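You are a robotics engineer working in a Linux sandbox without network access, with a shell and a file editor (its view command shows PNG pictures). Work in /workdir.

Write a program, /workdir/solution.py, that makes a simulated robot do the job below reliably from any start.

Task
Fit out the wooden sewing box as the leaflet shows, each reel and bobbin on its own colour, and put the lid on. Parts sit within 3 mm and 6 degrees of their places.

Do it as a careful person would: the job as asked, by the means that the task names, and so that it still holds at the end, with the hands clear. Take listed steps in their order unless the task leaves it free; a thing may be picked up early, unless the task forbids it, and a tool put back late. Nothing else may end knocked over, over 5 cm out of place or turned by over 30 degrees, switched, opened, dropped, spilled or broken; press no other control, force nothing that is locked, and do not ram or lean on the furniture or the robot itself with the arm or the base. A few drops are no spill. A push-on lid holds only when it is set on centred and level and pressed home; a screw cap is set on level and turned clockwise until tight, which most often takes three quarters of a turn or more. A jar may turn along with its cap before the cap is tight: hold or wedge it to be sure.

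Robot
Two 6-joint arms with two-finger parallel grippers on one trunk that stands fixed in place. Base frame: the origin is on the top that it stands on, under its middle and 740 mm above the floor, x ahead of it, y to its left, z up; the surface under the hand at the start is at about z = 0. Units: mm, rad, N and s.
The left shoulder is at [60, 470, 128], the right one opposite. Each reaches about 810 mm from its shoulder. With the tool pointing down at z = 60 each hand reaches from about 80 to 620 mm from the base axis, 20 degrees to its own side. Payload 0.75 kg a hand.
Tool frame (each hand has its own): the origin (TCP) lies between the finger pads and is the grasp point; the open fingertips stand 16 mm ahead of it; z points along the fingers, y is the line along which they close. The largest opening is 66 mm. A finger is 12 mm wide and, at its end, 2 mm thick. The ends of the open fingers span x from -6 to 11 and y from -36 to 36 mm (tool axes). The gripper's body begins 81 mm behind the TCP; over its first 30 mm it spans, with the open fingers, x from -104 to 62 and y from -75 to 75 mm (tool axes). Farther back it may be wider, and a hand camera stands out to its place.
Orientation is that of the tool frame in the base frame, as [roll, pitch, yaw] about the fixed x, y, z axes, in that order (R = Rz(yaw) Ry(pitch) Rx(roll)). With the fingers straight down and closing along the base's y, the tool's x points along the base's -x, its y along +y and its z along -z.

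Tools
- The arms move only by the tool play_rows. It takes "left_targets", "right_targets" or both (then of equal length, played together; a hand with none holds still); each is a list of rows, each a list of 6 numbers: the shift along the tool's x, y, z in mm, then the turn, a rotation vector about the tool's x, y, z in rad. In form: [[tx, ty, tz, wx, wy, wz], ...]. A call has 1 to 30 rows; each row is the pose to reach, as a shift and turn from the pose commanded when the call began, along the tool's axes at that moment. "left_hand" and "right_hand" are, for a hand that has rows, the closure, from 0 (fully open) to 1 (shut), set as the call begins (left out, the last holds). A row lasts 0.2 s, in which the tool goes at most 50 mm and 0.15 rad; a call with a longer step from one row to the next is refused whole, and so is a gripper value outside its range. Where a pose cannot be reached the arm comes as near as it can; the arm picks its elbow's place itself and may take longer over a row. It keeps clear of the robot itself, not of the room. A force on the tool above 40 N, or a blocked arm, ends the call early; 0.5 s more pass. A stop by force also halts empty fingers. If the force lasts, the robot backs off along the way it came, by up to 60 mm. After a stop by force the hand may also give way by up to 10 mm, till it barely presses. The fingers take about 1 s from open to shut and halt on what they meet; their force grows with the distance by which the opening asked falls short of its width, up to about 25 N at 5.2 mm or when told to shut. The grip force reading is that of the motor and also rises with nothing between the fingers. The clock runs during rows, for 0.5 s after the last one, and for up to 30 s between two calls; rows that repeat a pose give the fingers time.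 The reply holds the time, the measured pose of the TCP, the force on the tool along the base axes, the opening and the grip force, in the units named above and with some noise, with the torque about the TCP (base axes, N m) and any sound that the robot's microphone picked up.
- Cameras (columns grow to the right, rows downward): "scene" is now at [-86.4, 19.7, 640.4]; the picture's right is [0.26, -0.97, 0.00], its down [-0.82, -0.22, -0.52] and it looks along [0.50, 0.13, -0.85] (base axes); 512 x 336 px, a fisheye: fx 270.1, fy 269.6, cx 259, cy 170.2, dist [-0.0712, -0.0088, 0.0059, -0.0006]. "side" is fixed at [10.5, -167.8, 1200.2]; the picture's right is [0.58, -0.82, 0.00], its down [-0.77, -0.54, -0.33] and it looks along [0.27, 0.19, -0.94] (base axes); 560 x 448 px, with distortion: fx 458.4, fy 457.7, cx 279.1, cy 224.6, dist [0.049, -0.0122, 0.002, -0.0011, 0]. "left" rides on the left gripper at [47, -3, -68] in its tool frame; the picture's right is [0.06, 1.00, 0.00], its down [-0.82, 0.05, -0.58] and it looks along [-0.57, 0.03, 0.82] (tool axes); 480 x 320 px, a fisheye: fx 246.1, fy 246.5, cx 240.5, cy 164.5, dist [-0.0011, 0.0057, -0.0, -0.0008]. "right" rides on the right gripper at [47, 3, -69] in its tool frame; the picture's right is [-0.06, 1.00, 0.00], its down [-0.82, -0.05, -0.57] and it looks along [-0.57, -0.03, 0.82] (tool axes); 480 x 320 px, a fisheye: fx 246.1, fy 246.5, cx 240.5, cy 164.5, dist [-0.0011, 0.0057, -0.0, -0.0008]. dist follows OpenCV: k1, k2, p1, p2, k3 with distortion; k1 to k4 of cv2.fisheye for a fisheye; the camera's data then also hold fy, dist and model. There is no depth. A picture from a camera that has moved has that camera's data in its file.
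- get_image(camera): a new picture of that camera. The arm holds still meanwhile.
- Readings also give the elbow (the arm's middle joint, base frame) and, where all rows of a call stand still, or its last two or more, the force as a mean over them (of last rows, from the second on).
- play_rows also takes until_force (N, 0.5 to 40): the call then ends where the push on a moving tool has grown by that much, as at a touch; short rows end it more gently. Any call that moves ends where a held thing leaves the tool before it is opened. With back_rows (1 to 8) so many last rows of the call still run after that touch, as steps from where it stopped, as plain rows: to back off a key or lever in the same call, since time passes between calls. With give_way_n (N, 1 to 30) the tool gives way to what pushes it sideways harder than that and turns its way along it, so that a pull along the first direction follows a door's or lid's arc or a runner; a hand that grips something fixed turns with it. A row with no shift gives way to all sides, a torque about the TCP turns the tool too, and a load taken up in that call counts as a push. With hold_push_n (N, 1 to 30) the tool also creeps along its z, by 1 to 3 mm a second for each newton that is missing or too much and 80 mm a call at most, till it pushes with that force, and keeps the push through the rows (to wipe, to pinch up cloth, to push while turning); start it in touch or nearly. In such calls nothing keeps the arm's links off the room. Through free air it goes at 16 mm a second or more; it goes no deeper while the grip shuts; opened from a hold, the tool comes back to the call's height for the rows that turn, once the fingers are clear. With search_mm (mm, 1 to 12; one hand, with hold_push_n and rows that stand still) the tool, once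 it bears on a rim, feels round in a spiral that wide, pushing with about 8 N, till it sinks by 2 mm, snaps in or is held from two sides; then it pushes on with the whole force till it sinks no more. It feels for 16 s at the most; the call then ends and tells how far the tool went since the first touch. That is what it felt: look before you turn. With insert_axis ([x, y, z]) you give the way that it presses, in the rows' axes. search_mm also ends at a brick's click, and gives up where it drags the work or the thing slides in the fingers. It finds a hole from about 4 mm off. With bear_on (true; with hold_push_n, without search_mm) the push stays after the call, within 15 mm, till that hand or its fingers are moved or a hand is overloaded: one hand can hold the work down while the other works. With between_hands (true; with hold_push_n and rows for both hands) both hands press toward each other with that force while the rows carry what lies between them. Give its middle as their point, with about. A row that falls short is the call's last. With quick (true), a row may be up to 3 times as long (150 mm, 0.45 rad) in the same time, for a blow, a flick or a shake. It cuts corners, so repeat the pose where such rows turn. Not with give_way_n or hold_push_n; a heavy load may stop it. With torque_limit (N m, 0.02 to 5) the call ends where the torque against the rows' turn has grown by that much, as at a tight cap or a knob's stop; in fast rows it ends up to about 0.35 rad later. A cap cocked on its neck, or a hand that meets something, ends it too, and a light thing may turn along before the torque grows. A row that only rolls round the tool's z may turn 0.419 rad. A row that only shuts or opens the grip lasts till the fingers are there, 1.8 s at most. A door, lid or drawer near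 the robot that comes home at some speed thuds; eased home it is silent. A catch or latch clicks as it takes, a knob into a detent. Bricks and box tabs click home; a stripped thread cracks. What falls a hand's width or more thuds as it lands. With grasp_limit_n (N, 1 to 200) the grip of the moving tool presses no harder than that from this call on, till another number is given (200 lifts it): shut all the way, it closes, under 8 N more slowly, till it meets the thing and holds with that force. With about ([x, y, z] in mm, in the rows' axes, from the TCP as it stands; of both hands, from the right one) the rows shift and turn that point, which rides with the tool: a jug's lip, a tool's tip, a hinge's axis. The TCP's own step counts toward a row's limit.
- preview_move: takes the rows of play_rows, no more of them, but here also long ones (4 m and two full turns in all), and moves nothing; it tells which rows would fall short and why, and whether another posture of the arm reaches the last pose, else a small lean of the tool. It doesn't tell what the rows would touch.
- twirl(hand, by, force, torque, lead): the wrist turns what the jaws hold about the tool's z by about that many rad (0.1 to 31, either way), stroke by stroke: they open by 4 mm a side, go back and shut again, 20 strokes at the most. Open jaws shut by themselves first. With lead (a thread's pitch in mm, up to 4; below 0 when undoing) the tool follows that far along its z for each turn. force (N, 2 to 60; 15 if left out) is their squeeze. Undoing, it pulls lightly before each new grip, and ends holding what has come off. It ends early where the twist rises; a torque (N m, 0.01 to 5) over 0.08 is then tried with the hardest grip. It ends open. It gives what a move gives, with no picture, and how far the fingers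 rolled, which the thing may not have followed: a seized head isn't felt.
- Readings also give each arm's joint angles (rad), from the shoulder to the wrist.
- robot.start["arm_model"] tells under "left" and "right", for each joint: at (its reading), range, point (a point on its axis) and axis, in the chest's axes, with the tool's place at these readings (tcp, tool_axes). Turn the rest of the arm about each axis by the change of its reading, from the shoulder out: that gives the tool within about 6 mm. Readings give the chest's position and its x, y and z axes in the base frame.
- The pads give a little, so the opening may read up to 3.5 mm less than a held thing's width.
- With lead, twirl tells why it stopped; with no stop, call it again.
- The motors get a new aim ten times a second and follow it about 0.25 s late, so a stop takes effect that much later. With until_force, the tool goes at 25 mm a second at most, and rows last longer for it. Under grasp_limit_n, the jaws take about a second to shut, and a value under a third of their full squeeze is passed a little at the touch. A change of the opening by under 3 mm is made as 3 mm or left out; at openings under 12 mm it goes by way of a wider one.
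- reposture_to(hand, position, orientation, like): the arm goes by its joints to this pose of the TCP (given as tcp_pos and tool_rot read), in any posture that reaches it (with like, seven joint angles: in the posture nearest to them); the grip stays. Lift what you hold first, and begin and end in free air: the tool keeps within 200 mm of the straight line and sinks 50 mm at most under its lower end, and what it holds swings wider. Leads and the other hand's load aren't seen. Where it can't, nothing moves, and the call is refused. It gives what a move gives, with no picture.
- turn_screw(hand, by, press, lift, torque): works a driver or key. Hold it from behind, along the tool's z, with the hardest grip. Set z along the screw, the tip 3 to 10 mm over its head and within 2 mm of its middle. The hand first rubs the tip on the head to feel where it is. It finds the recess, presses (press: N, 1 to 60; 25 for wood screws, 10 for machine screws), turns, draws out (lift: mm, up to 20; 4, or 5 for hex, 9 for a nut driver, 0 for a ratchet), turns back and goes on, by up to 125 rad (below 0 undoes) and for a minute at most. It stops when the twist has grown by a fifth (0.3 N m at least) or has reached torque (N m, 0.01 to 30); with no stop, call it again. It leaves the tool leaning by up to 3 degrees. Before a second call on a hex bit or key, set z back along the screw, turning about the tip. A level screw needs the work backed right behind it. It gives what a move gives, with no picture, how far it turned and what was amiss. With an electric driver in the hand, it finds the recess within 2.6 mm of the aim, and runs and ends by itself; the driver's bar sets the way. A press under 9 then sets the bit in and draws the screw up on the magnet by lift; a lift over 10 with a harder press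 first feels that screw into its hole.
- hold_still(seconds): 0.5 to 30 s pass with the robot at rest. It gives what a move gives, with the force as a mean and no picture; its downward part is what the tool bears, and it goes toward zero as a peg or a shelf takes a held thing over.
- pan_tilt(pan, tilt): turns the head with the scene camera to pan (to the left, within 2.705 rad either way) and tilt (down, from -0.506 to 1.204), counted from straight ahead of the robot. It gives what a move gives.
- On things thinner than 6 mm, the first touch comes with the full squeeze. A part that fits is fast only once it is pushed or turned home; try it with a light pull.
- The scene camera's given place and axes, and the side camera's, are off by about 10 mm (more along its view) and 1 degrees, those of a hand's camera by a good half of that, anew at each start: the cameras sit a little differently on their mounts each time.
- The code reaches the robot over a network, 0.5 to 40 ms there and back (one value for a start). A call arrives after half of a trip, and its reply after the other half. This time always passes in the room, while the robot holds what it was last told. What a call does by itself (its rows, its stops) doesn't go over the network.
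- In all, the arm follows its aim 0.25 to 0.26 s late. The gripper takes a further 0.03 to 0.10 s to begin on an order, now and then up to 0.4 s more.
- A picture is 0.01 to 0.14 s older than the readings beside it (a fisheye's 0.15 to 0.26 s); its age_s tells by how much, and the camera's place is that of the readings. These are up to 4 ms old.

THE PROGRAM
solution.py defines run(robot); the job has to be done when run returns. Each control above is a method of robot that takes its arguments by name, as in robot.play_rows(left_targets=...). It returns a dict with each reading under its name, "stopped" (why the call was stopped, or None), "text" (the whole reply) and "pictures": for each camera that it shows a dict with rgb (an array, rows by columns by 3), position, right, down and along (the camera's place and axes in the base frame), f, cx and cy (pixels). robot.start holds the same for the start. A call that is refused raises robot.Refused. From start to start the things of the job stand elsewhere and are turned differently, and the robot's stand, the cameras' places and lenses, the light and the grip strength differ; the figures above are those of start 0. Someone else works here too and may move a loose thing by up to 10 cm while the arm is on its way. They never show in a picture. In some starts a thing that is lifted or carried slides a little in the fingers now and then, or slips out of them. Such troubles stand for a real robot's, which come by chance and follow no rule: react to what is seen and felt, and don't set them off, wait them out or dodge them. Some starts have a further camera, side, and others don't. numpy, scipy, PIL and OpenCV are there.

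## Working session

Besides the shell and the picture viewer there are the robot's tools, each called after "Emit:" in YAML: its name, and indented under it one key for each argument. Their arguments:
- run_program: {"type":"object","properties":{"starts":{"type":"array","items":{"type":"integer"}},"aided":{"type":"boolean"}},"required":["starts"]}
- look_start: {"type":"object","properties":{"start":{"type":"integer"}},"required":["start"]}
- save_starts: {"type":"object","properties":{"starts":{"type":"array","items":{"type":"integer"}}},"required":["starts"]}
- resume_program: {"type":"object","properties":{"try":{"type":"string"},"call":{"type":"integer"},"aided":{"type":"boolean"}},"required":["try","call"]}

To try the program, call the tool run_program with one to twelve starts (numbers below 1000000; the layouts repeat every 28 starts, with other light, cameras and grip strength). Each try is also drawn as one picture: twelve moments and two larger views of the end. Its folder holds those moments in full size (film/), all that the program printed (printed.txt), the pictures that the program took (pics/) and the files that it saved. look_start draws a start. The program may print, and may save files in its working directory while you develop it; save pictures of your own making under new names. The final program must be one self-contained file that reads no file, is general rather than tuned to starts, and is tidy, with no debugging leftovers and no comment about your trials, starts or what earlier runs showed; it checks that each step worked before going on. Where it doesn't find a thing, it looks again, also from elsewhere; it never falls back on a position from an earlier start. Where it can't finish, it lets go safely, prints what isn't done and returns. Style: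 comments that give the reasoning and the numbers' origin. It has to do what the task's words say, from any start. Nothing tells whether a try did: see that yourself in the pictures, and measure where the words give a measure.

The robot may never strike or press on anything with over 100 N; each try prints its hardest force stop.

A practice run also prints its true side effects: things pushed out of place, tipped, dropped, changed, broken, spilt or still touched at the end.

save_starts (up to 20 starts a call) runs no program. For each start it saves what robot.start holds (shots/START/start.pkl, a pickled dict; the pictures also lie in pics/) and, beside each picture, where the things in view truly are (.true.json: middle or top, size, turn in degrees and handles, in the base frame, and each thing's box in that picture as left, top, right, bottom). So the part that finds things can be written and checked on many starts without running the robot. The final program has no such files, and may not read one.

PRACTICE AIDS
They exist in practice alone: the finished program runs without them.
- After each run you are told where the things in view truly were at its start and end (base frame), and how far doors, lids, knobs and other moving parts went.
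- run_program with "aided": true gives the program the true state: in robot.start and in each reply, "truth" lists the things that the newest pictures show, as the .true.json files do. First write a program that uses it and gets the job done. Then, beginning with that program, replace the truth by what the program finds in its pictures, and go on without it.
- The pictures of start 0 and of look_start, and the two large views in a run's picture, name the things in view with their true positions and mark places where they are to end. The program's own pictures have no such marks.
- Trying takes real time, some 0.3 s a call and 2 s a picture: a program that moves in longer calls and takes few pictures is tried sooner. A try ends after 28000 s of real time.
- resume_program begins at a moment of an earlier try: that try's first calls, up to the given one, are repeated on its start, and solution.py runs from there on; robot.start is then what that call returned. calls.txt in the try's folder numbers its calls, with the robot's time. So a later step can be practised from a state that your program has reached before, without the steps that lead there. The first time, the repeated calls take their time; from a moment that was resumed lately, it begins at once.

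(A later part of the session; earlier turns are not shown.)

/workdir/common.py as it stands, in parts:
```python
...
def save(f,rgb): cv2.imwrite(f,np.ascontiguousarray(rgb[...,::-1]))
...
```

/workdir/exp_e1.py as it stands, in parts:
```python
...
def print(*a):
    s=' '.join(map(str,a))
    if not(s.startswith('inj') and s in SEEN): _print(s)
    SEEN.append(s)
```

View /workdir/runs/055_start221/film.png

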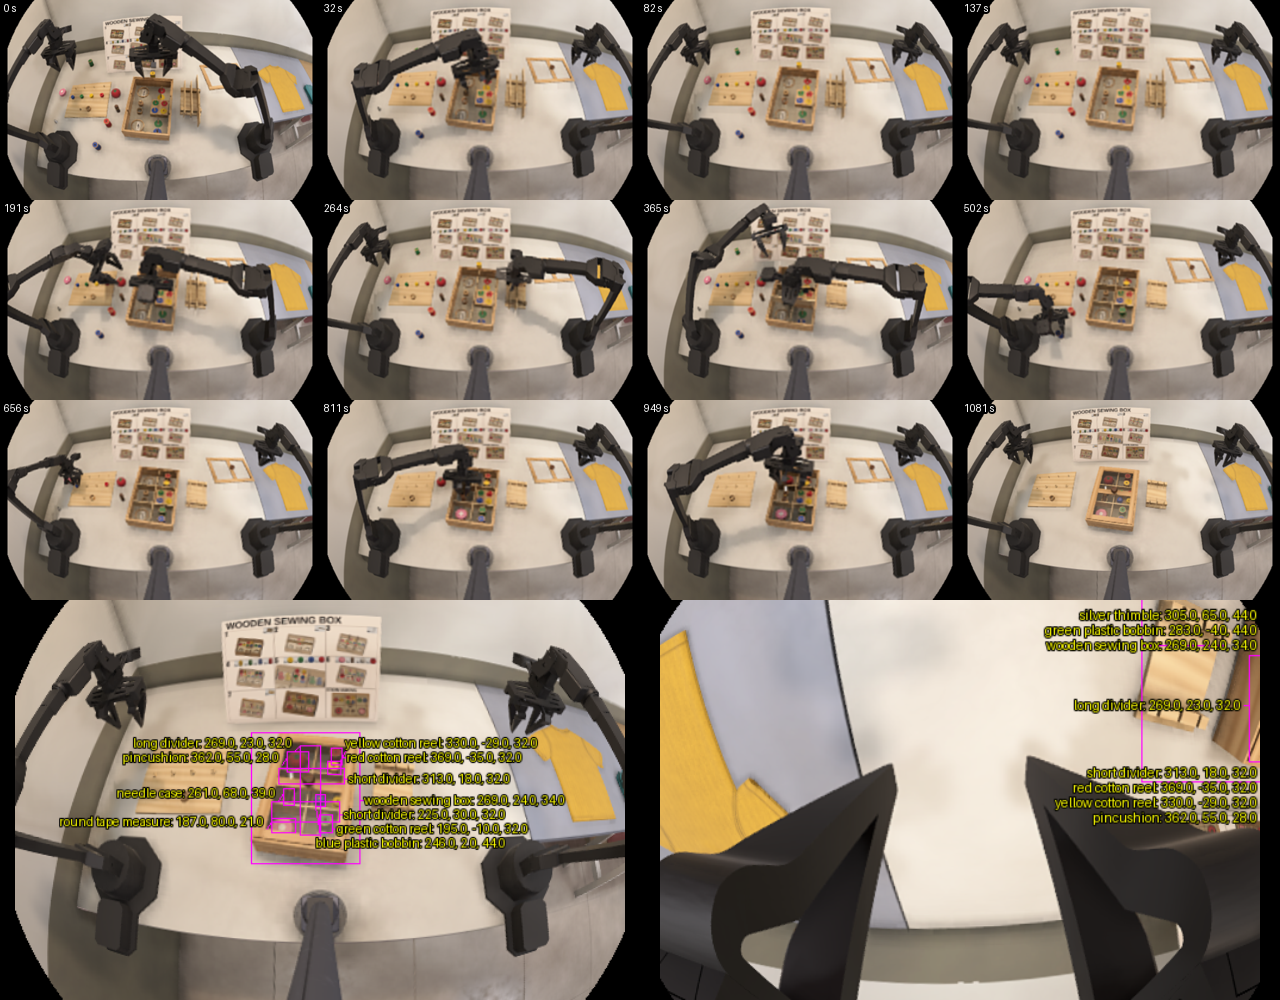

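```bash
cd /workdir; cat src/l_job.py
```

```text
# ----------------------------------------------------------------------------------------------
# The job
# ----------------------------------------------------------------------------------------------
def rise_of(part, T):
    """The height of a part's underside at T; of a divider or the lid, that of its highest corner."""
    return T[2, 3] + (0 if part.round else np.abs(T[2, :2]) @ part.solids[0][3:5])


class Job(Finder):
    def approach(self, arm, thing, plan):
        """Bring the open hand over a thing and look again. Returns whether the plan still suits."""
        part, start = thing.shape, squared(thing.shape, thing.T)
        target, opening = start @ plan.take, opening_to_take(self.room, plan.span)
        over = shifted(target, way_in(target, start) * (above(target, start) - target)[2, 3])
        try:
            self.rise(arm)
            self.travel(arm, over, **arm.opened(opening))
            if not arm.reaches(target):
                raise Trouble("the hand would come too near to the robot")
        except Trouble:
            note("refused", sys.exc_info()[1])
            self.room.refused.append((arm.side, target))
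            return False
        view = self.look(arm)
        arm.plan, thing.T = plan, start
        if arm.mate.held:
            return bool(self.refit(thing, [view], 7))
        self.notice(view, [thing] if part.round else ())
        # The rack's turn may have been settled only now, which swaps a divider's ends.
        if norm(gap(thing.T, start)[3:]) > 0.3:
            return False
        if not self.refit(thing, [view], 7):
            thing.lose()
            self.notice(view)
            return False
        before, now = (pose_costs(self.room, arm.side, T @ plan.take, thing, T, opening, lenient=True)
                       for T in (start, thing.T))
        suits = np.isfinite(now) and now < before + 6
        if not suits and norm(gap(thing.T, start)[:3]) < 3:
            self.room.refused.append((arm.side, target))
        return suits

    def grasp(self, arm, thing):
        """Go down round the thing, shut the fingers, and check that they hold it."""
        plan, target = arm.plan, thing.T @ arm.plan.take
        way = way_in(target, thing.T)
        try:
            arm.come_down(shifted(target, 6 * way), way)
        except Trouble:
            self.room.refused.append((arm.side, target))
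            raise
        if self.refit(thing, [self.look(arm)], 2) is False:
            if not arm.mate.held:
                thing.lose()
            raise Trouble("the " + thing.name + " has been moved")
        # For the 4 mm edges of a lying divider, the fingertips have to bear on what it lies on.
        target = raised(thing.T @ plan.take, -3 if thing.shape.flat and plan.span > 10 else 0)
        arm.creep(np.eye(4), target, 1.2)
        arm.grip(0)
        note("grasp", gap(arm.tool, target)[:3], arm.width)
        if not arm.holds():
            self.let_go(arm, opening_to_take(self.room, plan.span))
            thing.score = 0.0
            if not (thing.shape.round or arm.mate.held):
                thing.lose()
            raise Trouble("the fingers missed the " + thing.name)
        # The pads centre the thing. From here on its axes are those in which it will be left.
        hold = inv(arm.tool) @ thing.T
        hold[1, 3] -= (hold @ plan.take)[1, 3]
        arm.held, thing.handled, thing.taken_at = thing, True, thing.T
        arm.hold = arm.first_hold = hold @ plan.take @ inv(plan.leave)

    def choose(self, thing):
        """The best next move for a thing, of those whose poses the robot allows; a tight one if there is no other."""
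        room = self.room
        rounds = (15, 0, False), (7, 0, False), (13, 0, True), (7, 3, False), (9, 3, True)
        for room.gap, room.daring, room.cornered in rounds:
            for _ in range(25):
                plan = next_move(room, thing)
                if plan is None:
                    break
                # What the robot refuses also depends on the other arm and on the fingers' opening.
                arm = self.arms[plan.side]
                self.park(arm.mate)
                arm.grip(opening_to_take(room, plan.span))
                poses = squared(thing.shape, thing.T) @ plan.take, plan.goal @ plan.leave
                refused = [(plan.side, T) for T in poses if not arm.reaches(T, False)]
                if not refused:
                    return plan
                note("preview refused", plan.cost)
                room.refused += refused
        room.refused.clear()
        thing.score = 0.0
        raise Trouble("no hand can get at the " + thing.name)

    def fell_in(self, thing):
        """Whether a thing that slipped from the fingers has dropped into its seat."""
        middle = apply(self.rig.box() @ thing.seat, UP * thing.shape.height / 2)
        if thing.T is not None and norm(thing.middle - middle) < 4:
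            thing.seated = True
            self.inspect(thing, [])
        return thing.seated

    def take(self, thing):
        """Find a thing and pick it up. Returns the arm that holds it, or None if that needs another go."""
        part = thing.shape
        for _ in range(3):
            if thing.T is None:
                self.seek(thing)
                if self.fell_in(thing):
                    return None
            if thing.T is not None and part.round and (part.shiny or lean(thing.T) > 0.06 or thing.score < part.clear):
                self.study(thing)
            if thing.T is not None:
                break
        else:
            raise Trouble("the " + thing.name + " is not to be found")
        plan = self.choose(thing)
        note("==", thing.name, plan.side, plan.onto, plan.cost, thing.T[:3, 3], lean(thing.T))
        arm = self.arms[plan.side]
        if not self.approach(arm, thing, plan):
            return None
        self.grasp(arm, thing)
        self.lift(arm)
        return arm

    def lift(self, arm):
        """Lift what the hand has just taken. If the rack comes along with a divider, put it back and try again.

        Leant outward by over the slot's play of 2.5 degrees, a divider jams; leant inward, it sheds the rack."""
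        rack, start, foot = self.room.rack, arm.tool, arm.held.T[:3, 3]
        racked = arm.held in dict(self.groups(rack)[0]) if rack.T is not None else False
        for inward in (2 * DEG, 4 * DEG, 6 * DEG):
            if racked:
                turn = rack.T[:3, 0] * inward * round(apply(inv(rack.T), foot)[1] / 32)
                arm.line(pose(foot, rot(turn)) @ pose(-foot) @ start, 8)
            self.rise(arm, 3)
            view = self.measure_load(arm, fresh=True)[0]
            if not racked or inward > 5 * DEG or self.stands(rack, view):
                return
            arm.come_down(raised(start, 20))
            arm.creep(np.eye(4), start, 2)

    def let_go(self, arm, opening, seated=False):
        self.carry(arm)
        arm.grip(opening)
        if arm.held:
            arm.held.seated, arm.held = seated, None
        self.rise(arm, 3)

    def post_helper(self, arm):
        """Bring the other hand's camera to where it sees the held thing from the side, and the box with it."""
        helper, part, seat = arm.mate, arm.held.shape, self.rig.box() @ arm.held.seat
        toward, lens = bearing(helper.side, seat[:3, 3]), self.lens[helper.side]
        options = np.array(list(itertools.product(toward + np.arange(-6, 7) * 0.25, np.array([50, 60, 68]) * DEG,
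                                                  (230, 270, 320), (70, 95, 120))))
        poses = np.array([camera_pose(np.r_[seat[:2, 3], z], *option) for *option, z in options])
        outline = outline_balls(part)[:, :3]
        P = np.vstack([apply(raised(seat, part.gate + 11), outline), apply(raised(seat, 15), outline)])
        shown = np.array([lens.sees(lens.pixels(apply(inv(T @ self.rig.mount(helper.side)), P))).mean() for T in poses])
        azimuth, slant, distance, _ = options.T
        # Best is a low, near view square to the thing's length that shows it both above the box and in it.
        cost = 3 * np.cos(azimuth - heading(seat)) ** 2 + abs(azimuth - toward) / 2 + distance / 100 - 2 * slant
        poses = poses[np.argsort(cost - 8 * shown)]
        for _ in range(3):
            view = self.go_and_look(helper, poses, 25)
            note("helper", view and view.box_fit and view.box_fit.share)
            if view is None or view.box_fit:
                break
            poses = poses[norm(poses[:, :3, 3] - helper.tool[:3, 3], axis=1) > 50]
        return helper if view and view.box_fit else None

    def respin(self, arm, goals, onto):
        """Choose among goals for the held thing as it now sits in the fingers, and a turn about its axis.

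        Returns the goal's index; the thing's axes are turned to suit."""
        thing, part = arm.held, arm.held.shape
        spins = np.array([flat_pose(0, 0, 0, a) for a in np.arange(0, 6.28, np.pi / 12 if part.round else np.pi)])
        cost = np.array([leave_costs(self.room, arm.side, goal @ spins @ inv(arm.hold), thing, goal, onto,
                                     arm.plan.span, lenient=True) for goal in goals])
        note("spin", cost[0, 0], cost.min(1))
        cost[:, 0] -= 3
        if not np.isfinite(cost.min()):
            raise Trouble("there is no room for the hand as it holds the " + thing.name)
        i, k = np.unravel_index(cost.argmin(), cost.shape)
        arm.hold, arm.first_hold = arm.hold @ inv(spins[k]), arm.first_hold @ inv(spins[k])
        return i

    def arrive(self, arm):
        """Carry the held thing to above its seat, and make sure that the box is still there.

        Returns the arm that watches, if any, and where the thing is to be let go."""
        thing = arm.held
        for attempt in range(3):
            self.rise(arm)
            self.park(arm.mate)
            goals = seat_goals(self.room, thing)
            choice = self.respin(arm, goals, "seat")
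            self.travel(arm, above(goals[choice] @ inv(arm.hold), goals[choice]))
            view = self.measure_load(arm)[0]
            helper = None if thing.shape.round else self.post_helper(arm)
            fits = [v.box_fit for v in (self.measure_load(arm, helper) if helper else [view]) if v.box_fit]
            note("arrive", [(f.count, round(f.share, 2)) for f in fits])
            # Through the lid's glass the box is dim, so there it will also do that both cameras find it.
            plain = any(fit.share > (0.58 if thing.shape is LID else 0.66) - 0.1 * attempt for fit in fits)
            if plain or thing.shape is LID and len(fits) > 1:
                return helper, thing.shape.leaves[choice]
            self.find_box_again()
        raise Trouble("the box is not where it should be")

    def height(self, arm):
        """How far the held thing is above its seat."""
        self.carry(arm)
        off = inv(self.rig.box() @ arm.held.seat) @ arm.held.T
        note("off", off[:3, 3], rotvec(off) / DEG, arm.force)
        return rise_of(arm.held.shape, off)

    def downhill(self, arm):
        """If a divider or the lid has tipped with one end on the box's rim: the way from that end to the other."""
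        part, seat = arm.held.shape, self.rig.box() @ arm.held.seat
        off = inv(seat) @ arm.held.T
        ends = off[2, :2] * part.solids[0][3:5]
        return seat[:3, :2] @ (-np.sign(ends) * (np.abs(ends) > 1.5) * (seat[2, 3] + rise_of(part, off) > RIM - 2))

    def centre(self, arm, goal):
        """Steer the held thing, at the height that it has, to within 0.8 mm of a goal. Returns the miss."""
        for strides in range(9):
            miss = gap(goal, arm.tool @ arm.hold)
            if norm(miss[:2]) < 0.8 or strides == 8:
                note("centre", strides, miss[:3])
                return norm(miss[:2])
            arm.creep(arm.hold, raised(goal, -miss[2]))

    def press_home(self, arm, helper, at):
        """Lower a divider that is in its slots, or the lid, till it bears on its seat. Returns whether it does."""
        height = self.height(arm)
        for sway in (0, 0.6, 1.2, 1.8):
            # Halfway down, the notches of two dividers meet: that takes short strides again.
            if height > 30 and not sway:
                arm.creep(arm.hold, at(27), 3)
            if height < 15 or arm.creep(arm.hold, at(min(height, 22) - 7), 1, sway):
                arm.creep(arm.hold, at(-3), 2.5 - sway, sway)
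            self.measure_load(arm, helper)
            height = self.height(arm)
            # Caught on the rim, a corner of the lid is 5.6 mm high: half of that tells the two cases apart.
            if height < (3 if arm.held.shape is LID else 2):
                return True
            if height > arm.held.shape.free:
                break
            arm.come_down(at(height) @ inv(arm.hold))
        return False

    def insert(self, arm):
        """Fit the held thing in its seat and let go."""
        thing, part = arm.held, arm.held.shape
        helper, leave = self.arrive(arm)

        def at(height):
            return shifted(self.rig.box() @ thing.seat @ pose(UP * height, leave[:3, :3]), doubt)

        # What one picture tells least is how far off a small thing is: each attempt allows for another error.
        sight = unit(thing.middle - (arm.tool @ CAMERA[arm.side])[:3, 3]) * (1, 1, 0) * (part.round and part.width < 40)
        # A long thing tips in the fingers if one end is caught, so it is tried less far past its gate.
        end, bite, aside = leave[2, 3], 9 if part.round else 5, np.zeros(3)
        for attempt in range(6 if part.round else 10):
            doubt = sight * (0, 3, -3, 5.5, 0, -5.5)[attempt % 6] + aside
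            if slack(arm.side, arm.joints(at(end) @ inv(arm.hold))) < -0.015:
                raise Trouble("the seat is out of reach as the hand holds the " + thing.name)
            arm.come_down(at(max(part.gate, end) + (8 if part.round else 11)) @ inv(arm.hold))
            self.measure_load(arm, helper)
            note("over", self.height(arm))
            arm.creep(arm.hold, at(max(part.gate - bite, end)), 1, min(0.4 * attempt, 1.0 if part.round else 1.5))
            if not part.round:
                self.measure_load(arm, helper)
            if self.height(arm) > part.free:
                # It has under 1 mm of play, so the next attempt aims 0.5 mm away from an end that was caught.
                aside = aside if part.round else np.clip(aside + 0.5 * self.downhill(arm), -1, 1)
                continue
            if part.flat:
                # Inside the slots it is aimed at their middle: an end that rubs stays behind, and it jams.
                doubt = np.zeros(3)
                arm.creep(arm.hold, at(part.gate - 13), 2)
                self.measure_load(arm, helper)
                if self.height(arm) > part.free - 3:
                    continue
            if part.round and end < part.gate - bite:
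                arm.creep(arm.hold, at(end), 3)
                if self.height(arm) > part.free - 2.5:
                    continue
            # Nothing guides a wide part as it falls the last few mm: off centre it lands on its ring.
            if part.width > 40 and self.centre(arm, at(end)) > 1.4 + 0.3 * attempt:
                continue
            if part.round or self.press_home(arm, helper, at):
                note("attempts", attempt + 1)
                return self.let_go(arm, opening_to_leave(part.width) + 10 * (part is LID), True)
        raise Trouble("the " + thing.name + " would not go in")

    def rested(self, arm, goal):
        """A pose on the table for the held thing, raised by as much as the fingertips stand out under it."""
        balls = hand_balls(arm.plan.span + 12)
        return raised(goal, max(1 - (apply(goal @ inv(arm.hold), balls[:, :3])[:, 2] - balls[:, 3]).min(), 0))

    def set_down(self, arm, goal):
        """Stand or lay the held thing on the table; going 3 mm too low makes sure that it is down."""
        thing = arm.held
        if lean(goal) < 0.1:
            self.respin(arm, [self.rested(arm, goal)], "table")
        self.travel(arm, above(goal @ inv(arm.hold), goal))
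        self.measure_load(arm)
        end = self.rested(arm, goal)
        if not arm.reaches(end @ inv(arm.hold)):
            raise Trouble("the hand would come too near to the robot")
        arm.come_down(raised(end, 12) @ inv(arm.hold))
        arm.creep(arm.hold, raised(end, -3), 2)
        self.let_go(arm, arm.plan.span + 12)
        thing.T, thing.score = goal, 0.7
        self.notice(self.look(arm))

    def hand_over(self, giver, goal):
        """Pass the held thing to the other hand."""
        thing, taker = giver.held, giver.mate
        self.park(taker)
        self.travel(giver, goal @ inv(giver.hold))
        self.measure_load(giver)
        for _ in range(3):
            self.carry(giver)
            seats = seat_goals(self.room, thing)
            options = plans(self.room, thing, thing.T, seats, "seat", [taker.side], [self.figure(giver)])
            if options and self.approach(taker, thing, options[0]):
                break
        else:
            raise Trouble("the other hand can't take the " + thing.name)
        self.grasp(taker, thing)
        giver.grip(opening_to_take(self.room, giver.plan.span))
        giver.held = None
        giver.line(giver.tool @ pose((0, 0, -50)), 20)
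        self.park(giver)
        self.measure_load(taker, fresh=True)

    def deliver(self, arm):
        """Bring the held thing where the arm's plan wants it."""
        thing, plan = arm.held, arm.plan
        if plan.onto == "table":
            return self.set_down(arm, plan.goal)
        if plan.onto == "hand":
            self.hand_over(arm, plan.goal)
            return self.deliver(arm.mate)
        self.insert(arm)
        self.inspect(thing, [self.look(arm)])

    def sits(self, thing, views):
        """Whether these views together show a thing in its seat: True, False, or None if they leave it open."""
        part, seat = thing.shape, self.rig.box() @ thing.seat
        prior = information((3, 3, 1.5), 0.08 if part.round else 0.02)
        fit = max((self.fit(thing, views, raised(seat, dz), prior, (4, 3, 2)) for dz in (0, 4, 8)),
                  key=lambda f: f.share - 0.01 * (f.T[2, 3] - seat[2, 3]))
        exact = self.fit(thing, views, seat, information(0.3, 0.005), (3, 2))
        off = inv(seat) @ fit.T
        aside = norm(apply(off, UP * part.height / 2)[:2])
        note("sits", thing.name, len(views), fit.count, fit.share, exact.share, aside, rise_of(part, off), lean(off) / DEG)
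        # Edges alone won't do: the bare post has the thimble's, and the yellow bobbin has few on its yellow spot.
        there = not part.round or any(presence(v, part, seat, self.backdrop(v, [thing])[0]) > 1 / 3 for v in views)
        note("there", there)
        # Just inside the task's 3 mm and 6 degrees. But a small part can neither hang nor lean halfway down its
        # peg or socket, and the thimble's lower rim is so faint that even two views may put it 7 mm high.
        small = part.round and part.width < 40
        low = rise_of(part, off) < (7.5 if small and len(views) > 1 else 2.5)
        within = aside < 2.8 and low and (small or lean(off) < 5.5 * DEG)
        if there and within and fit.count > 20 and fit.share > 0.45:
            return True
        elsewhere = fit.share > max(0.45, exact.share + 0.12) or exact.share < 0.2 and thing.name != "yellow bobbin"
        return False if fit.count > 60 and (elsewhere or not there) else None

    def inspect(self, thing, first):
        """Make sure that a thing sits, with up to four views. One that doesn't counts as loose again."""
        part, views, verdict = thing.shape, [], None
        more = self.close_views(apply(self.rig.box() @ thing.seat, UP * part.height), 200 + part.half_length / 2, 30)
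        for count, view in enumerate(itertools.chain(first, more), 1):
            if view.box_seen is not None:
                views.append(view)
            for seen in views:
                seen.T = self.rig.box() @ inv(seen.box_seen)
            scene = self.room.scene([thing])
            views = [v for v in views if self.in_view(v, part, self.rig.box() @ thing.seat, scene + v.others) > 0.2]
            # A wide part has play in its ring, and one view can't tell its height from its place.
            if count >= len(first) and len(views) > (part.width > 40):
                verdict = self.sits(thing, views)
            if verdict or len(views) > 3:
                break
        if verdict is False:
            thing.seated, thing.T, thing.score = False, self.rig.box() @ thing.seat, 0.0

    def put_aside(self, arm):
        """Change the arm's plan: the held thing goes onto the table, to be taken anew."""
        thing, plan, feet = arm.held, arm.plan, [(self.room.feet, np.eye(4))]
        # A divider that is held by its edges can only be laid flat.
        rests = LYING_DIVIDER if thing.shape.flat and plan.span > 10 else [np.eye(4)]
        outline, yaws = outline_balls(thing.shape), heading(thing.taken_at) + np.arange(12) * np.pi / 6
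        places = [*free_spots(self.room, thing, [arm.side], 8), thing.taken_at[:2, 3]]
        # On its edge a divider may fall to either side, and then needs room for the fingers beside it.
        for spare, place in itertools.product((75, 55, 4) if thing.shape.flat else (4,), places):
            goals = np.array([flat_pose(*place, 0, yaw) @ rest for yaw in yaws for rest in rests])
            tools = np.array([self.rested(arm, goal) for goal in goals]) @ inv(arm.hold)
            cost = pose_costs(self.room, arm.side, tools, thing, goals[0], plan.span + 12)
            room_left = self.room.distances(placed(goals, outline[:, :3]), outline[:, 3] + spare, [thing], feet)
            cost += np.where(room_left[:, 1:].min(1) > 0, 0, np.inf)
            if np.isfinite(cost.min()):
                plan.goal, plan.onto = goals[cost.argmin()], "table"
                return

    def recover(self):
        """After trouble, lift the hands clear and see what they still hold."""
        for arm in self.arms.values():
            try:
                arm.play([arm.aim])
                if arm.held and not arm.holds():
                    self.carry(arm)
                    arm.held.lose()
                    arm.held = None
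                self.rise(arm)
                if arm.held:
                    self.measure_load(arm)
                    self.rise(arm)
            except FAULTS:
                continue

    def holder(self):
        return next((arm for arm in self.arms.values() if arm.held), None)

    def fit_in(self, thing):
        """Take a thing to its seat, by way of the table or the other hand if need be. Returns whether it sits."""
        troubles = 0
        self.room.refused.clear()
        for _ in range(30):
            if thing.seated or troubles > (11 if self.holder() else 7):
                break
            try:
                arm = self.holder() or self.take(thing)
                if arm:
                    self.deliver(arm)
            except FAULTS as trouble:
                note("TROUBLE", repr(trouble))
                print(trouble)
                troubles += 1
                self.recover()
                # A new grasp may help; but a divider or the lid is awkward to put down, so it gets more tries first.
                if self.holder() and troubles % (2 if thing.shape.round else 4) == 0:
                    self.put_aside(self.holder())
        if self.holder():
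            raise Trouble("the " + thing.name + " can't be put down")
        return thing.seated

    def fit_all(self, things):
        """Fit these things in their order and look them over; what doesn't sit then gets a second go."""
        for _ in range(2):
            for thing in things:
                TAG[0] = thing.name
                if not self.fit_in(thing) and not thing.shape.round:
                    return False
            TAG[0] = "review"
            views = list(itertools.islice(self.close_views(apply(self.rig.box(), UP * 30), 250, 20), 2))
            for thing in [t for t in things if t.seated]:
                self.inspect(thing, views)
            if all(thing.seated for thing in things):
                return True
        return False

    def work(self):
        *parts, lid = self.room.kit
        self.get_ready()
        self.sweep(np.ones(len(TABLE_POINTS), np.float32), lambda: all(t.score > t.shape.clear for t in parts[3:]))
        for large in (self.room.board, lid, self.room.rack):
            self.examine(large)
        if self.fit_all(parts[:3]) and self.fit_all(parts):
            self.fit_all([lid])

    def stand_down(self, arm):
        """Take a hand clear of the work. What it still holds is lowered till it bears on something, and left there."""
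        if arm.held:
            self.carry(arm)
            lowest = apply(arm.held.T, outline_balls(arm.held.shape)[:, :3])[:, 2].min()
            with contextlib.suppress(Trouble):
                arm.creep(np.eye(4), raised(arm.tool, -lowest - 3), 4)
            self.let_go(arm, arm.plan.span + 12)
        self.park(arm)


def run(robot):
    job = Job(robot)
    # Whatever has ended a stage, the hands still have to be taken clear.
    for stage in (job.work, lambda: job.stand_down(job.arms["left"]), lambda: job.stand_down(job.arms["right"])):
        try:
            stage()
        except Exception as trouble:
            note("FATAL", __import__("traceback").format_exc())
            print("Stopped:", trouble)
    left = [thing.name for thing in job.room.kit if not thing.seated]
    print("Not done: " + ", ".join(left) if left else "The box is fitted out and its lid is on.")
```

```bash
cd /workdir; python - <<'E'
from PIL import Image, ImageDraw
import glob,os
fs=sorted(glob.glob('runs/055_start221/pics/*.png'),key=lambda f:int(os.path.basename(f).split('_')[0]))
print([os.path.basename(f) for f in fs[-32:]])
fs=fs[-20:]
W,H=480,320
im=Image.new('RGB',(W*4,H*5))
for i,f in enumerate(fs):
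    a=Image.open(f).convert('RGB').resize((W,H)); d=ImageDraw.Draw(a); d.text((3,3),os.path.basename(f),fill=(255,255,0))
    im.paste(a,((i%4)*W,(i//4)*H))
im.save('tmp/t221.png')
E
sed -n '835,1000p' runs/055_start221/calls.txt | cut -c1-110 | head -170
```

```text
['1021_left.png', '1024_left.png', '1026_left.png', '1030_right.png', '1032_right.png', '1035_left.png', '1037_left.png', '1044_right.png', '1047_right.png', '1056_right.png', '1059_right.png', '1061_left.png', '1063_left.png', '1064_right.png', '1065_left.png', '1068_right.png', '1069_left.png', '1083_right.png', '1084_left.png', '1087_right.png', '1088_left.png', '1106_right.png', '1107_left.png', '1110_right.png', '1111_left.png', '1129_right.png', '1130_left.png', '1134_right.png', '1135_left.png', '1138_right.png', '1141_left.png', '1143_left.png']
835 823.2 s play_rows
836 824.0 s play_rows
837 824.7 s play_rows
838 825.4 s play_rows
839 826.1 s play_rows
840 826.8 s play_rows
841 827.6 s play_rows
842 828.3 s play_rows
843 829.1 s play_rows
844 829.8 s play_rows
845 830.5 s play_rows
846 831.2 s play_rows
847 831.9 s play_rows
848 832.7 s play_rows
849 833.4 s play_rows
850 834.1 s play_rows
851 834.8 s play_rows
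852 835.5 s play_rows
853 836.2 s play_rows
854 837.0 s play_rows
855 839.0 s play_rows
856 840.7 s play_rows
857 840.7 s get_image
858 844.9 s play_rows
859 844.9 s get_image
860 849.5 s play_rows
861 849.5 s get_image
862 852.5 s play_rows
863 852.5 s get_image
864 855.0 s play_rows
865 855.0 s preview_move
866 855.0 s preview_move
867 857.0 s play_rows
868 857.0 s preview_move
869 857.0 s get_image
870 858.4 s play_rows
871 859.9 s play_rows
872 859.9 s get_image
873 860.7 s play_rows
874 861.4 s play_rows
875 862.1 s play_rows
876 862.9 s play_rows
877 863.6 s play_rows
878 864.3 s play_rows
879 865.2 s play_rows
880 867.1 s play_rows
881 867.1 s get_image
882 871.1 s play_rows
883 871.1 s get_image
884 872.0 s play_rows
885 873.3 s play_rows
886 873.3 s get_image
887 874.1 s play_rows
888 874.8 s play_rows
889 875.5 s play_rows
890 876.3 s play_rows
891 877.0 s play_rows
892 877.7 s play_rows
893 878.4 s play_rows
894 879.1 s play_rows
895 879.9 s play_rows
896 880.6 s play_rows
897 881.3 s play_rows
898 882.0 s play_rows
899 882.7 s play_rows
900 883.4 s play_rows
901 884.1 s play_rows
902 884.9 s play_rows
903 885.8 s play_rows
904 887.1 s play_rows
905 887.1 s get_image
906 887.9 s play_rows
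907 888.6 s play_rows
908 889.3 s play_rows
909 890.0 s play_rows
910 890.7 s play_rows
911 891.5 s play_rows
912 892.2 s play_rows
913 892.9 s play_rows
914 893.6 s play_rows
915 894.3 s play_rows
916 895.0 s play_rows
917 895.7 s play_rows
918 896.5 s play_rows
919 897.2 s play_rows
920 897.9 s play_rows
921 898.6 s play_rows
922 899.3 s play_rows
923 900.0 s play_rows
924 900.8 s play_rows
925 901.5 s play_rows
926 902.2 s play_rows
927 903.4 s play_rows
928 904.9 s play_rows
929 904.9 s get_image
930 909.5 s play_rows
931 909.5 s preview_move
932 909.5 s preview_move
933 912.3 s play_rows
934 912.3 s preview_move
935 912.3 s get_image
936 913.8 s play_rows
937 915.3 s play_rows
938 915.3 s get_image
939 916.2 s play_rows
940 916.9 s play_rows
941 917.6 s play_rows
942 918.3 s play_rows
943 919.0 s play_rows
944 920.7 s play_rows
945 922.6 s play_rows
946 922.6 s get_image
947 926.5 s play_rows
948 926.5 s get_image
949 928.5 s play_rows
950 929.9 s play_rows
951 929.9 s get_image
952 931.4 s play_rows
953 932.1 s play_rows
954 932.9 s play_rows
955 933.7 s play_rows
956 934.4 s play_rows
957 935.1 s play_rows
958 935.8 s play_rows
959 936.5 s play_rows
960 937.3 s play_rows
961 938.0 s play_rows
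962 938.9 s play_rows
963 940.6 s play_rows
964 940.6 s get_image
965 945.3 s play_rows
966 946.6 s play_rows
967 946.6 s get_image
968 948.8 s play_rows
969 948.8 s get_image
970 953.1 s play_rows
971 953.1 s get_image
972 959.1 s play_rows
973 963.7 s play_rows
974 964.4 s play_rows
975 964.4 s get_image
976 969.2 s play_rows
977 969.2 s get_image
978 973.9 s play_rows
979 977.1 s play_rows
980 977.1 s get_image
981 982.0 s play_rows
982 982.0 s get_image
983 987.2 s play_rows
984 988.4 s play_rows
985 988.4 s preview_move
986 988.4 s preview_move
987 990.7 s play_rows
988 990.7 s preview_move
989 990.7 s get_image
990 992.2 s play_rows
991 993.5 s play_rows
992 993.5 s get_image
993 994.3 s play_rows
994 995.0 s play_rows
995 995.7 s play_rows
996 996.4 s play_rows
997 997.1 s play_rows
998 998.3 s play_rows
999 1000.2 s play_rows
1000 1000.2 s get_image
```

```bash
cd /workdir; python - <<'E'
from PIL import Image, ImageDraw
import glob,os
fs=sorted(glob.glob('runs/055_start221/pics/*.png'),key=lambda f:int(os.path.basename(f).split('_')[0]))
n=lambda f:int(os.path.basename(f).split('_')[0])
fs=[f for f in fs if 905<=n(f)<=1047]
print([os.path.basename(f) for f in fs],len(fs))
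W,H=480,320
for k in range(0,len(fs),12):
  im=Image.new('RGB',(W*4,H*3))
  for i,f in enumerate(fs[k:k+12]):
    a=Image.open(f).convert('RGB').resize((W,H)); d=ImageDraw.Draw(a); d.text((3,3),os.path.basename(f),fill=(255,255,0))
    im.paste(a,((i%4)*W,(i//4)*H))
  im.save('tmp/t221_%d.png'%(k//12))
E
sed -n 1,201p src/e_things.py
```

```text
['909_left.png', '911_left.png', '913_left.png', '915_left.png', '922_left.png', '925_left.png', '934_left.png', '936_left.png', '939_left.png', '958_left.png', '983_left.png', '989_left.png', '992_left.png', '1000_left.png', '1002_left.png', '1005_left.png', '1018_left.png', '1021_left.png', '1024_left.png', '1026_left.png', '1030_right.png', '1032_right.png', '1035_left.png', '1037_left.png', '1044_right.png', '1047_right.png'] 26
# ----------------------------------------------------------------------------------------------
# The kit. Sizes in mm, as measured in hand-camera pictures; z = 0 is each thing's underside.
# ----------------------------------------------------------------------------------------------
COLOURS = {"yellow": (200, 160, 45), "green": (72, 114, 65), "blue": (66, 80, 122), "red": (160, 55, 47)}
# Places in the box, as the leaflet shows them: x along it, y toward the side with the reels.
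FLOOR, BLOCK_TOP, POST_TOP, LINER_TOP, RIM = 10.3, 38.0, 29.7, 62.1, 67.7
REEL_PEGS = {"yellow": (-68, 44), "green": (68, 44), "blue": (108, 44), "red": (-108, 44)}
BOBBIN_PINS = {"yellow": (19, 63), "green": (-19, 25), "blue": (19, 25), "red": (-19, 63)}
TAPE_RING, CUSHION_RING, NEEDLE_SOCKET, THIMBLE_POST = (88, -44), (-88, -44), (20, -44), (-20, -44)


def box_shape():
    s, slot = Shape(), 2.15
    s.block((-135, 135), (-91, 91), (2.7, FLOOR), FELT, edges=False).solid((-135, 135), (-91, 91), (0, FLOOR))
    for k in (-1, 1):
        s.block((-140, 140), sorted((k * 90.7, k * 96)), (2.7, RIM), WOOD, 0.5)
        s.block(sorted((k * 134.7, k * 140)), (-90.7, 90.7), (2.7, RIM), WOOD, 0.5)
        for x in ((-134.7, -44 - slot), (-44 + slot, 44 - slot), (44 + slot, 134.7)):
            s.block(x, sorted((k * 86, k * 90.7)), (FLOOR, LINER_TOP), WOOD, 0.5)
        for y in ((-86, -slot), (slot, 86)):
            s.block(sorted((k * 130, k * 134.7)), y, (FLOOR, LINER_TOP), WOOD, 0.5)
        # The slots for the dividers lie in shadow.
        for x in (-44, 44):
            s.block((x - slot, x + slot), sorted((k * 86.1, k * 90.7)), (FLOOR, 59), DIM, 0.5, False)
        s.block(sorted((k * 130.1, k * 134.7)), (-slot, slot), (FLOOR, 59), DIM, 0.5, False)
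        for x, y, top in ((130, 86, LINER_TOP), (135, 91, RIM)):
            s.solid((-140, 140), (k * y, k * 96), (0, top)).solid((k * x, k * 140), (-96, 96), (0, top))
    s.block((-38, 38), (6, 82), (FLOOR, BLOCK_TOP), WOOD, 0.45).solid((-38, 38), (6, 82), (0, BLOCK_TOP))
    for colour, (x, y) in REEL_PEGS.items():
        s.turned(x, y, [(17.1, FLOOR + 0.2), (5.3, FLOOR + 0.2)], COLOURS[colour])
        s.turned(x, y, [(2.8, FLOOR), (2.8, 42.3), (1.6, 43.8), (0, 43.8)], WOOD).post(x, y, (0, 44), 3)
    for colour, (x, y) in BOBBIN_PINS.items():
        s.turned(x, y, [(13.7, BLOCK_TOP + 0.2), (4.3, BLOCK_TOP + 0.2)], COLOURS[colour])
        s.turned(x, y, [(2.3, BLOCK_TOP), (2.3, 50.8), (1.3, 51.8), (0, 51.8)], BRASS).post(x, y, (0, 52), 3)
    for place, inner, outer, top in ((TAPE_RING, 25.35, 29.1, 18.4), (CUSHION_RING, 25.35, 29.1, 18.4),
                                     (NEEDLE_SOCKET, 10.25, 13.45, 30.3)):
        s.turned(*place, [(outer, FLOOR), (outer, top), (inner, top), (inner, FLOOR)], WOOD, 0.45)
        s.post(*place, (0, top), outer)
    s.turned(*THIMBLE_POST, [(11.9, FLOOR), (11.9, POST_TOP), (5, POST_TOP), (5, 46.8), (0, 46.8)], WOOD, 0.5)
    return s.post(*THIMBLE_POST, (0, POST_TOP), 12).post(*THIMBLE_POST, (0, 47), 5)


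def rack_shape():
    s, colour = Shape(), (185, 150, 100)
    s.block((-75, 75), (-48, 48), (0, 8), colour, 0.55).solid((-75, 75), (-48, 48), (0, 8))
    for x in (-55, 55):
        for y in ((-48, -34.4), (-29.6, -2.4), (2.4, 29.6), (34.4, 48)):
            s.block((x - 8, x + 8), y, (8, 26), colour, 0.55)
        s.solid((x - 8, x + 8), (-48, 48), (0, 26))
    return s


def board_shape():
    """The board that the bobbins come on, with its row of pins, row of pegs, post and ring."""
    s, colour = Shape(), (215, 182, 126)
    s.block((-104, 104), (-123, 123), (0, 8), colour, 0.55).solid((-104, 104), (-123, 123), (0, 8))
    rows = [(x, y, 2, top) for x, top in ((8, 24), (71, 22)) for y in (-90, -30, 30, 90)]
    for x, y, r, top in [*rows, (-61, 27, 3.5, 22)]:
        s.turned(x, y, [(r, 8), (r, top), (0, top)], WOOD, 0.45).post(x, y, (0, top), r + 0.5)
    return s.turned(-62, -22, [(12.7, 8), (12.7, 24), (10.2, 24), (10.2, 8)], WOOD, 0.4).post(-62, -22, (0, 24), 13)


def leaflet_shape():
    """The card, drawn lying flat, with its pictures; LEAFLET_LEAN stands it up, facing along -x."""
    s, dark, pale = Shape(), (115, 85, 50), (165, 135, 105)
    s.block((-208, 208), (4, 305), (-2, 0), PAPER).solid((-208, 208), (0, 305), (-40, 0))
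    for u, v, colour in (((-168, -96), (197, 247), dark), ((-33, 37), (197, 247), pale), ((99, 169), (197, 247), pale),
                         ((-168, -96), (109, 159), pale), ((-64, 69), (102, 163), pale), ((99, 169), (109, 159), pale),
                         ((-168, -98), (21, 72), pale), ((-42, 48), (25, 87), dark), ((86, 186), (16, 84), dark),
                         ((-196, 107), (279, 297), (140, 128, 112))):
        s.block(u, v, (0, 0.01), colour)
    return s


class Part(Shape):
    """A shape that gets picked up and fitted.

    width: between the pads. holds: places (x, z) on it for the pads, the best first.
    Heights above its seat: at gate it can catch on the box, under free it is past that, at drop it is let go.
    clear: a score above which a picture surely shows it."""

    def __init__(self, width, height, colour, holds, gate, free, drop, half_length=0.0):
        super().__init__()
        self.width, self.height, self.holds, self.half_length = width, height, holds, half_length
        self.colour, self.gate, self.free, self.clear = colour, gate, free, 0.75
        self.round, self.flat, self.flips, self.topples = not half_length, width < 10, False, 90 * DEG
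        # The poses, in its seat's axes, in which it may be let go. A wide part leaves the fingers
        # little room: if need be it is let go higher, or leaning.
        self.leaves = [pose(UP * drop)] + [pose(UP * (drop + 4), rot(np.array(w) * 5 * DEG)) for w in (
            (0, 0, 0), (1, 1, 0), (1, -1, 0), (-1, 1, 0), (-1, -1, 0)) if width > 40]
        if self.round:
            self.post(0, 0, (0, height), width / 2)

    def outline(self, profile, colour, shade=0.6):
        return self.turned(0, 0, profile, colour, shade)


def reel_shape(colour):
    s = Part(28, 44, colour, [(0, 35), (0, 27)], gate=33.5, free=29, drop=3)
    s.flips = True
    for z, k in ((0, 1), (44, -1)):
        s.outline([(3.25, z), (4.4, z)], WOOD).outline([(4.4, z), (11.3, z)], colour)
        s.outline([(11.3, z), (13.9, z + k * 0.5), (13.9, z + k * 3.05), (12.95, z + k * 3.05)], WOOD, 0.7)
    return s.outline([(3.25, 0), (3.25, 44)], DIM).outline([(12.95, 3.05), (12.95, 40.95)], colour, 0.5)


def bobbin_shape(colour):
    s = Part(20.4, 12, colour, [(0, 10)], gate=13.8, free=9.5, drop=3)
    s.flips = True
    s.outline([(2.9, 12), (10.15, 12), (10.15, 11), (9.65, 11), (9.65, 1), (10.15, 1)], colour, 0.6)
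    return s.outline([(10.15, 1), (10.15, 0), (2.9, 0)], colour, 0.4).outline([(2.9, 0), (2.9, 12)], DIM)


def tape_shape():
    s = Part(48.5, 21, (215, 125, 136), [(0, 18.5)], gate=8.1, free=14, drop=5.5)
    s.outline([(0, 0), (22, 0), (24.25, 1.7), (24.25, 17.1), (20.8, 20.5), (7.7, 20.5)], s.colour, 0.7)
    return s.outline([(7.7, 20.5), (7.7, 21), (0, 21)], (215, 205, 185))


def needle_case_shape():
    s = Part(17.5, 50.5, (95, 68, 45), [(0, 40), (0, 31)], gate=20, free=15, drop=3)
    s.dull = True
    s.outline([(0, 0), (7.3, 0), (8.6, 1.5), (8.6, 31), (8.75, 31)], s.colour, 0.7)
    s.outline([(8.75, 31), (8.75, 34)], BRASS, 0.8)
    return s.outline([(8.75, 34), (8.75, 45.8), (7.3, 49), (0, 50.5)], s.colour, 0.7)


def thimble_shape():
    s = Part(18, 22, (195, 185, 168), [(0, 14)], gate=17, free=12, drop=2)
    s.shiny, s.topples, s.clear = True, 96 * DEG, 0.62
    s.outline([(8.3, 0), (9.6, 0), (9.5, 2), (6.5, 20.8), (0, 22)], s.colour, 0.58)
    return s.outline([(8.3, 0), (5.5, 20), (0, 20)], (50, 46, 42))


def pincushion_shape():
    s = Part(48.6, 34.5, (145, 47, 44), [(0, 19.5), (0, 24)], gate=8.1, free=14, drop=5)
    s.outline([(0, 0), (12, 0), (17.5, 2.5), (21, 5.5), (23, 9), (24.3, 14), (24.3, 18), (23.6, 22), (22, 27),
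               (19.5, 30), (16.5, 32), (12, 33.7), (7.1, 34.5)], s.colour, 0.8)
    return s.outline([(7.1, 34.5), (0, 34.5)], (65, 90, 58))


def divider_shape(half_length, notches, notched_above):
    holds = [(x, 36.5) for x in (0, -20, 20, -35, 35, -55, 55, -66, 66) if not notched_above or abs(abs(x) - 44) > 15]
    colour = (185, 150, 100)
    s = Part(4, 44, colour, holds, gate=51.8, free=50.3, drop=0, half_length=half_length)
    whole, cut = ((0, 22), (22, 44)) if notched_above else ((22, 44), (0, 22))
    s.block((-half_length, half_length), (-2, 2), whole, colour, 0.55)
    ends = [-half_length, *[x + k * 2.3 for x in notches for k in (-1, 1)], half_length]
    for x in zip(ends[::2], ends[1::2]):
        s.block(x, (-2, 2), cut, colour, 0.55)
    return s.solid((-half_length, half_length), (-2, 2), (0, 44))


def lid_shape():
    colour = (200, 150, 90)
    s = Part(28, 36, colour, [(0, 26)], gate=5.6, free=4.1, drop=0, half_length=134)
    for k in (-1, 1):
        s.block((-134, 134), sorted((k * 69.9, k * 89.8)), (0, 7), colour, 0.5)
        s.block(sorted((k * 114, k * 134)), (-69.9, 69.9), (0, 7), colour, 0.5)
    s.block((-11, 11), (-69.9, 69.9), (0, 7), colour, 0.5).solid((-134, 134), (-90, 90), (0, 7)).post(0, 0, (0, 37), 14)
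    return s.outline([(7, 7), (7, 13.2), (12.4, 19), (14.1, 24), (13.9, 29), (11.2, 34.2), (0, 36)], (75, 45, 28), 0.8)


BOX, RACK, BOARD, LEAFLET, LID = box_shape(), rack_shape(), board_shape(), leaflet_shape(), lid_shape()
LONG_DIVIDER, SHORT_DIVIDER = divider_shape(133.8, (-44, 44), True), divider_shape(89.8, (0,), False)
LYING_DIVIDER = [pose((0, 22 * k, 2), rot((k * np.pi / 2, 0, 0))) for k in (1, -1)]
LEAFLET_LEAN = pose(R=rot((0, 0, -np.pi / 2)) @ rot((60 * DEG, 0, 0)))


class Thing:
    """A shape in the room at the pose T (None while unknown), perhaps with a seat in the box.

    score: how well a hand camera's picture last bore that pose out. last: where it was before it went missing."""

    def __init__(self, name, shape, seat=None):
        self.name, self.shape, self.seat = name, shape, seat
        self.T, self.last, self.taken_at, self.score, self.not_at = None, None, None, 0.0, []
        self.seated = self.handled = False

    def lose(self):
        self.last = self.last if self.T is None else self.T
        self.T, self.seated, self.score = None, False, 0.0

    @property
    def middle(self):
        return apply(self.T, (0, 0, self.shape.height / 2))


def kit():
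    """The things to fit, in the leaflet's order."""
    things = [Thing("long divider", LONG_DIVIDER, flat_pose(0, 0, FLOOR))]
    things += [Thing("short divider", SHORT_DIVIDER, flat_pose(x, 0, FLOOR, np.pi / 2)) for x in (-44, 44)]
    things += [Thing(c + " reel", reel_shape(COLOURS[c]), flat_pose(*p, FLOOR)) for c, p in REEL_PEGS.items()]
    things += [Thing(c + " bobbin", bobbin_shape(COLOURS[c]), flat_pose(*p, BLOCK_TOP)) for c, p in BOBBIN_PINS.items()]
    return things + [Thing("tape measure", tape_shape(), flat_pose(*TAPE_RING, FLOOR)),
                     Thing("needle case", needle_case_shape(), flat_pose(*NEEDLE_SOCKET, FLOOR)),
                     Thing("thimble", thimble_shape(), flat_pose(*THIMBLE_POST, POST_TOP)),
                     Thing("pincushion", pincushion_shape(), flat_pose(*CUSHION_RING, FLOOR)),
                     Thing("lid", LID, flat_pose(0, 0, LINER_TOP))]
```

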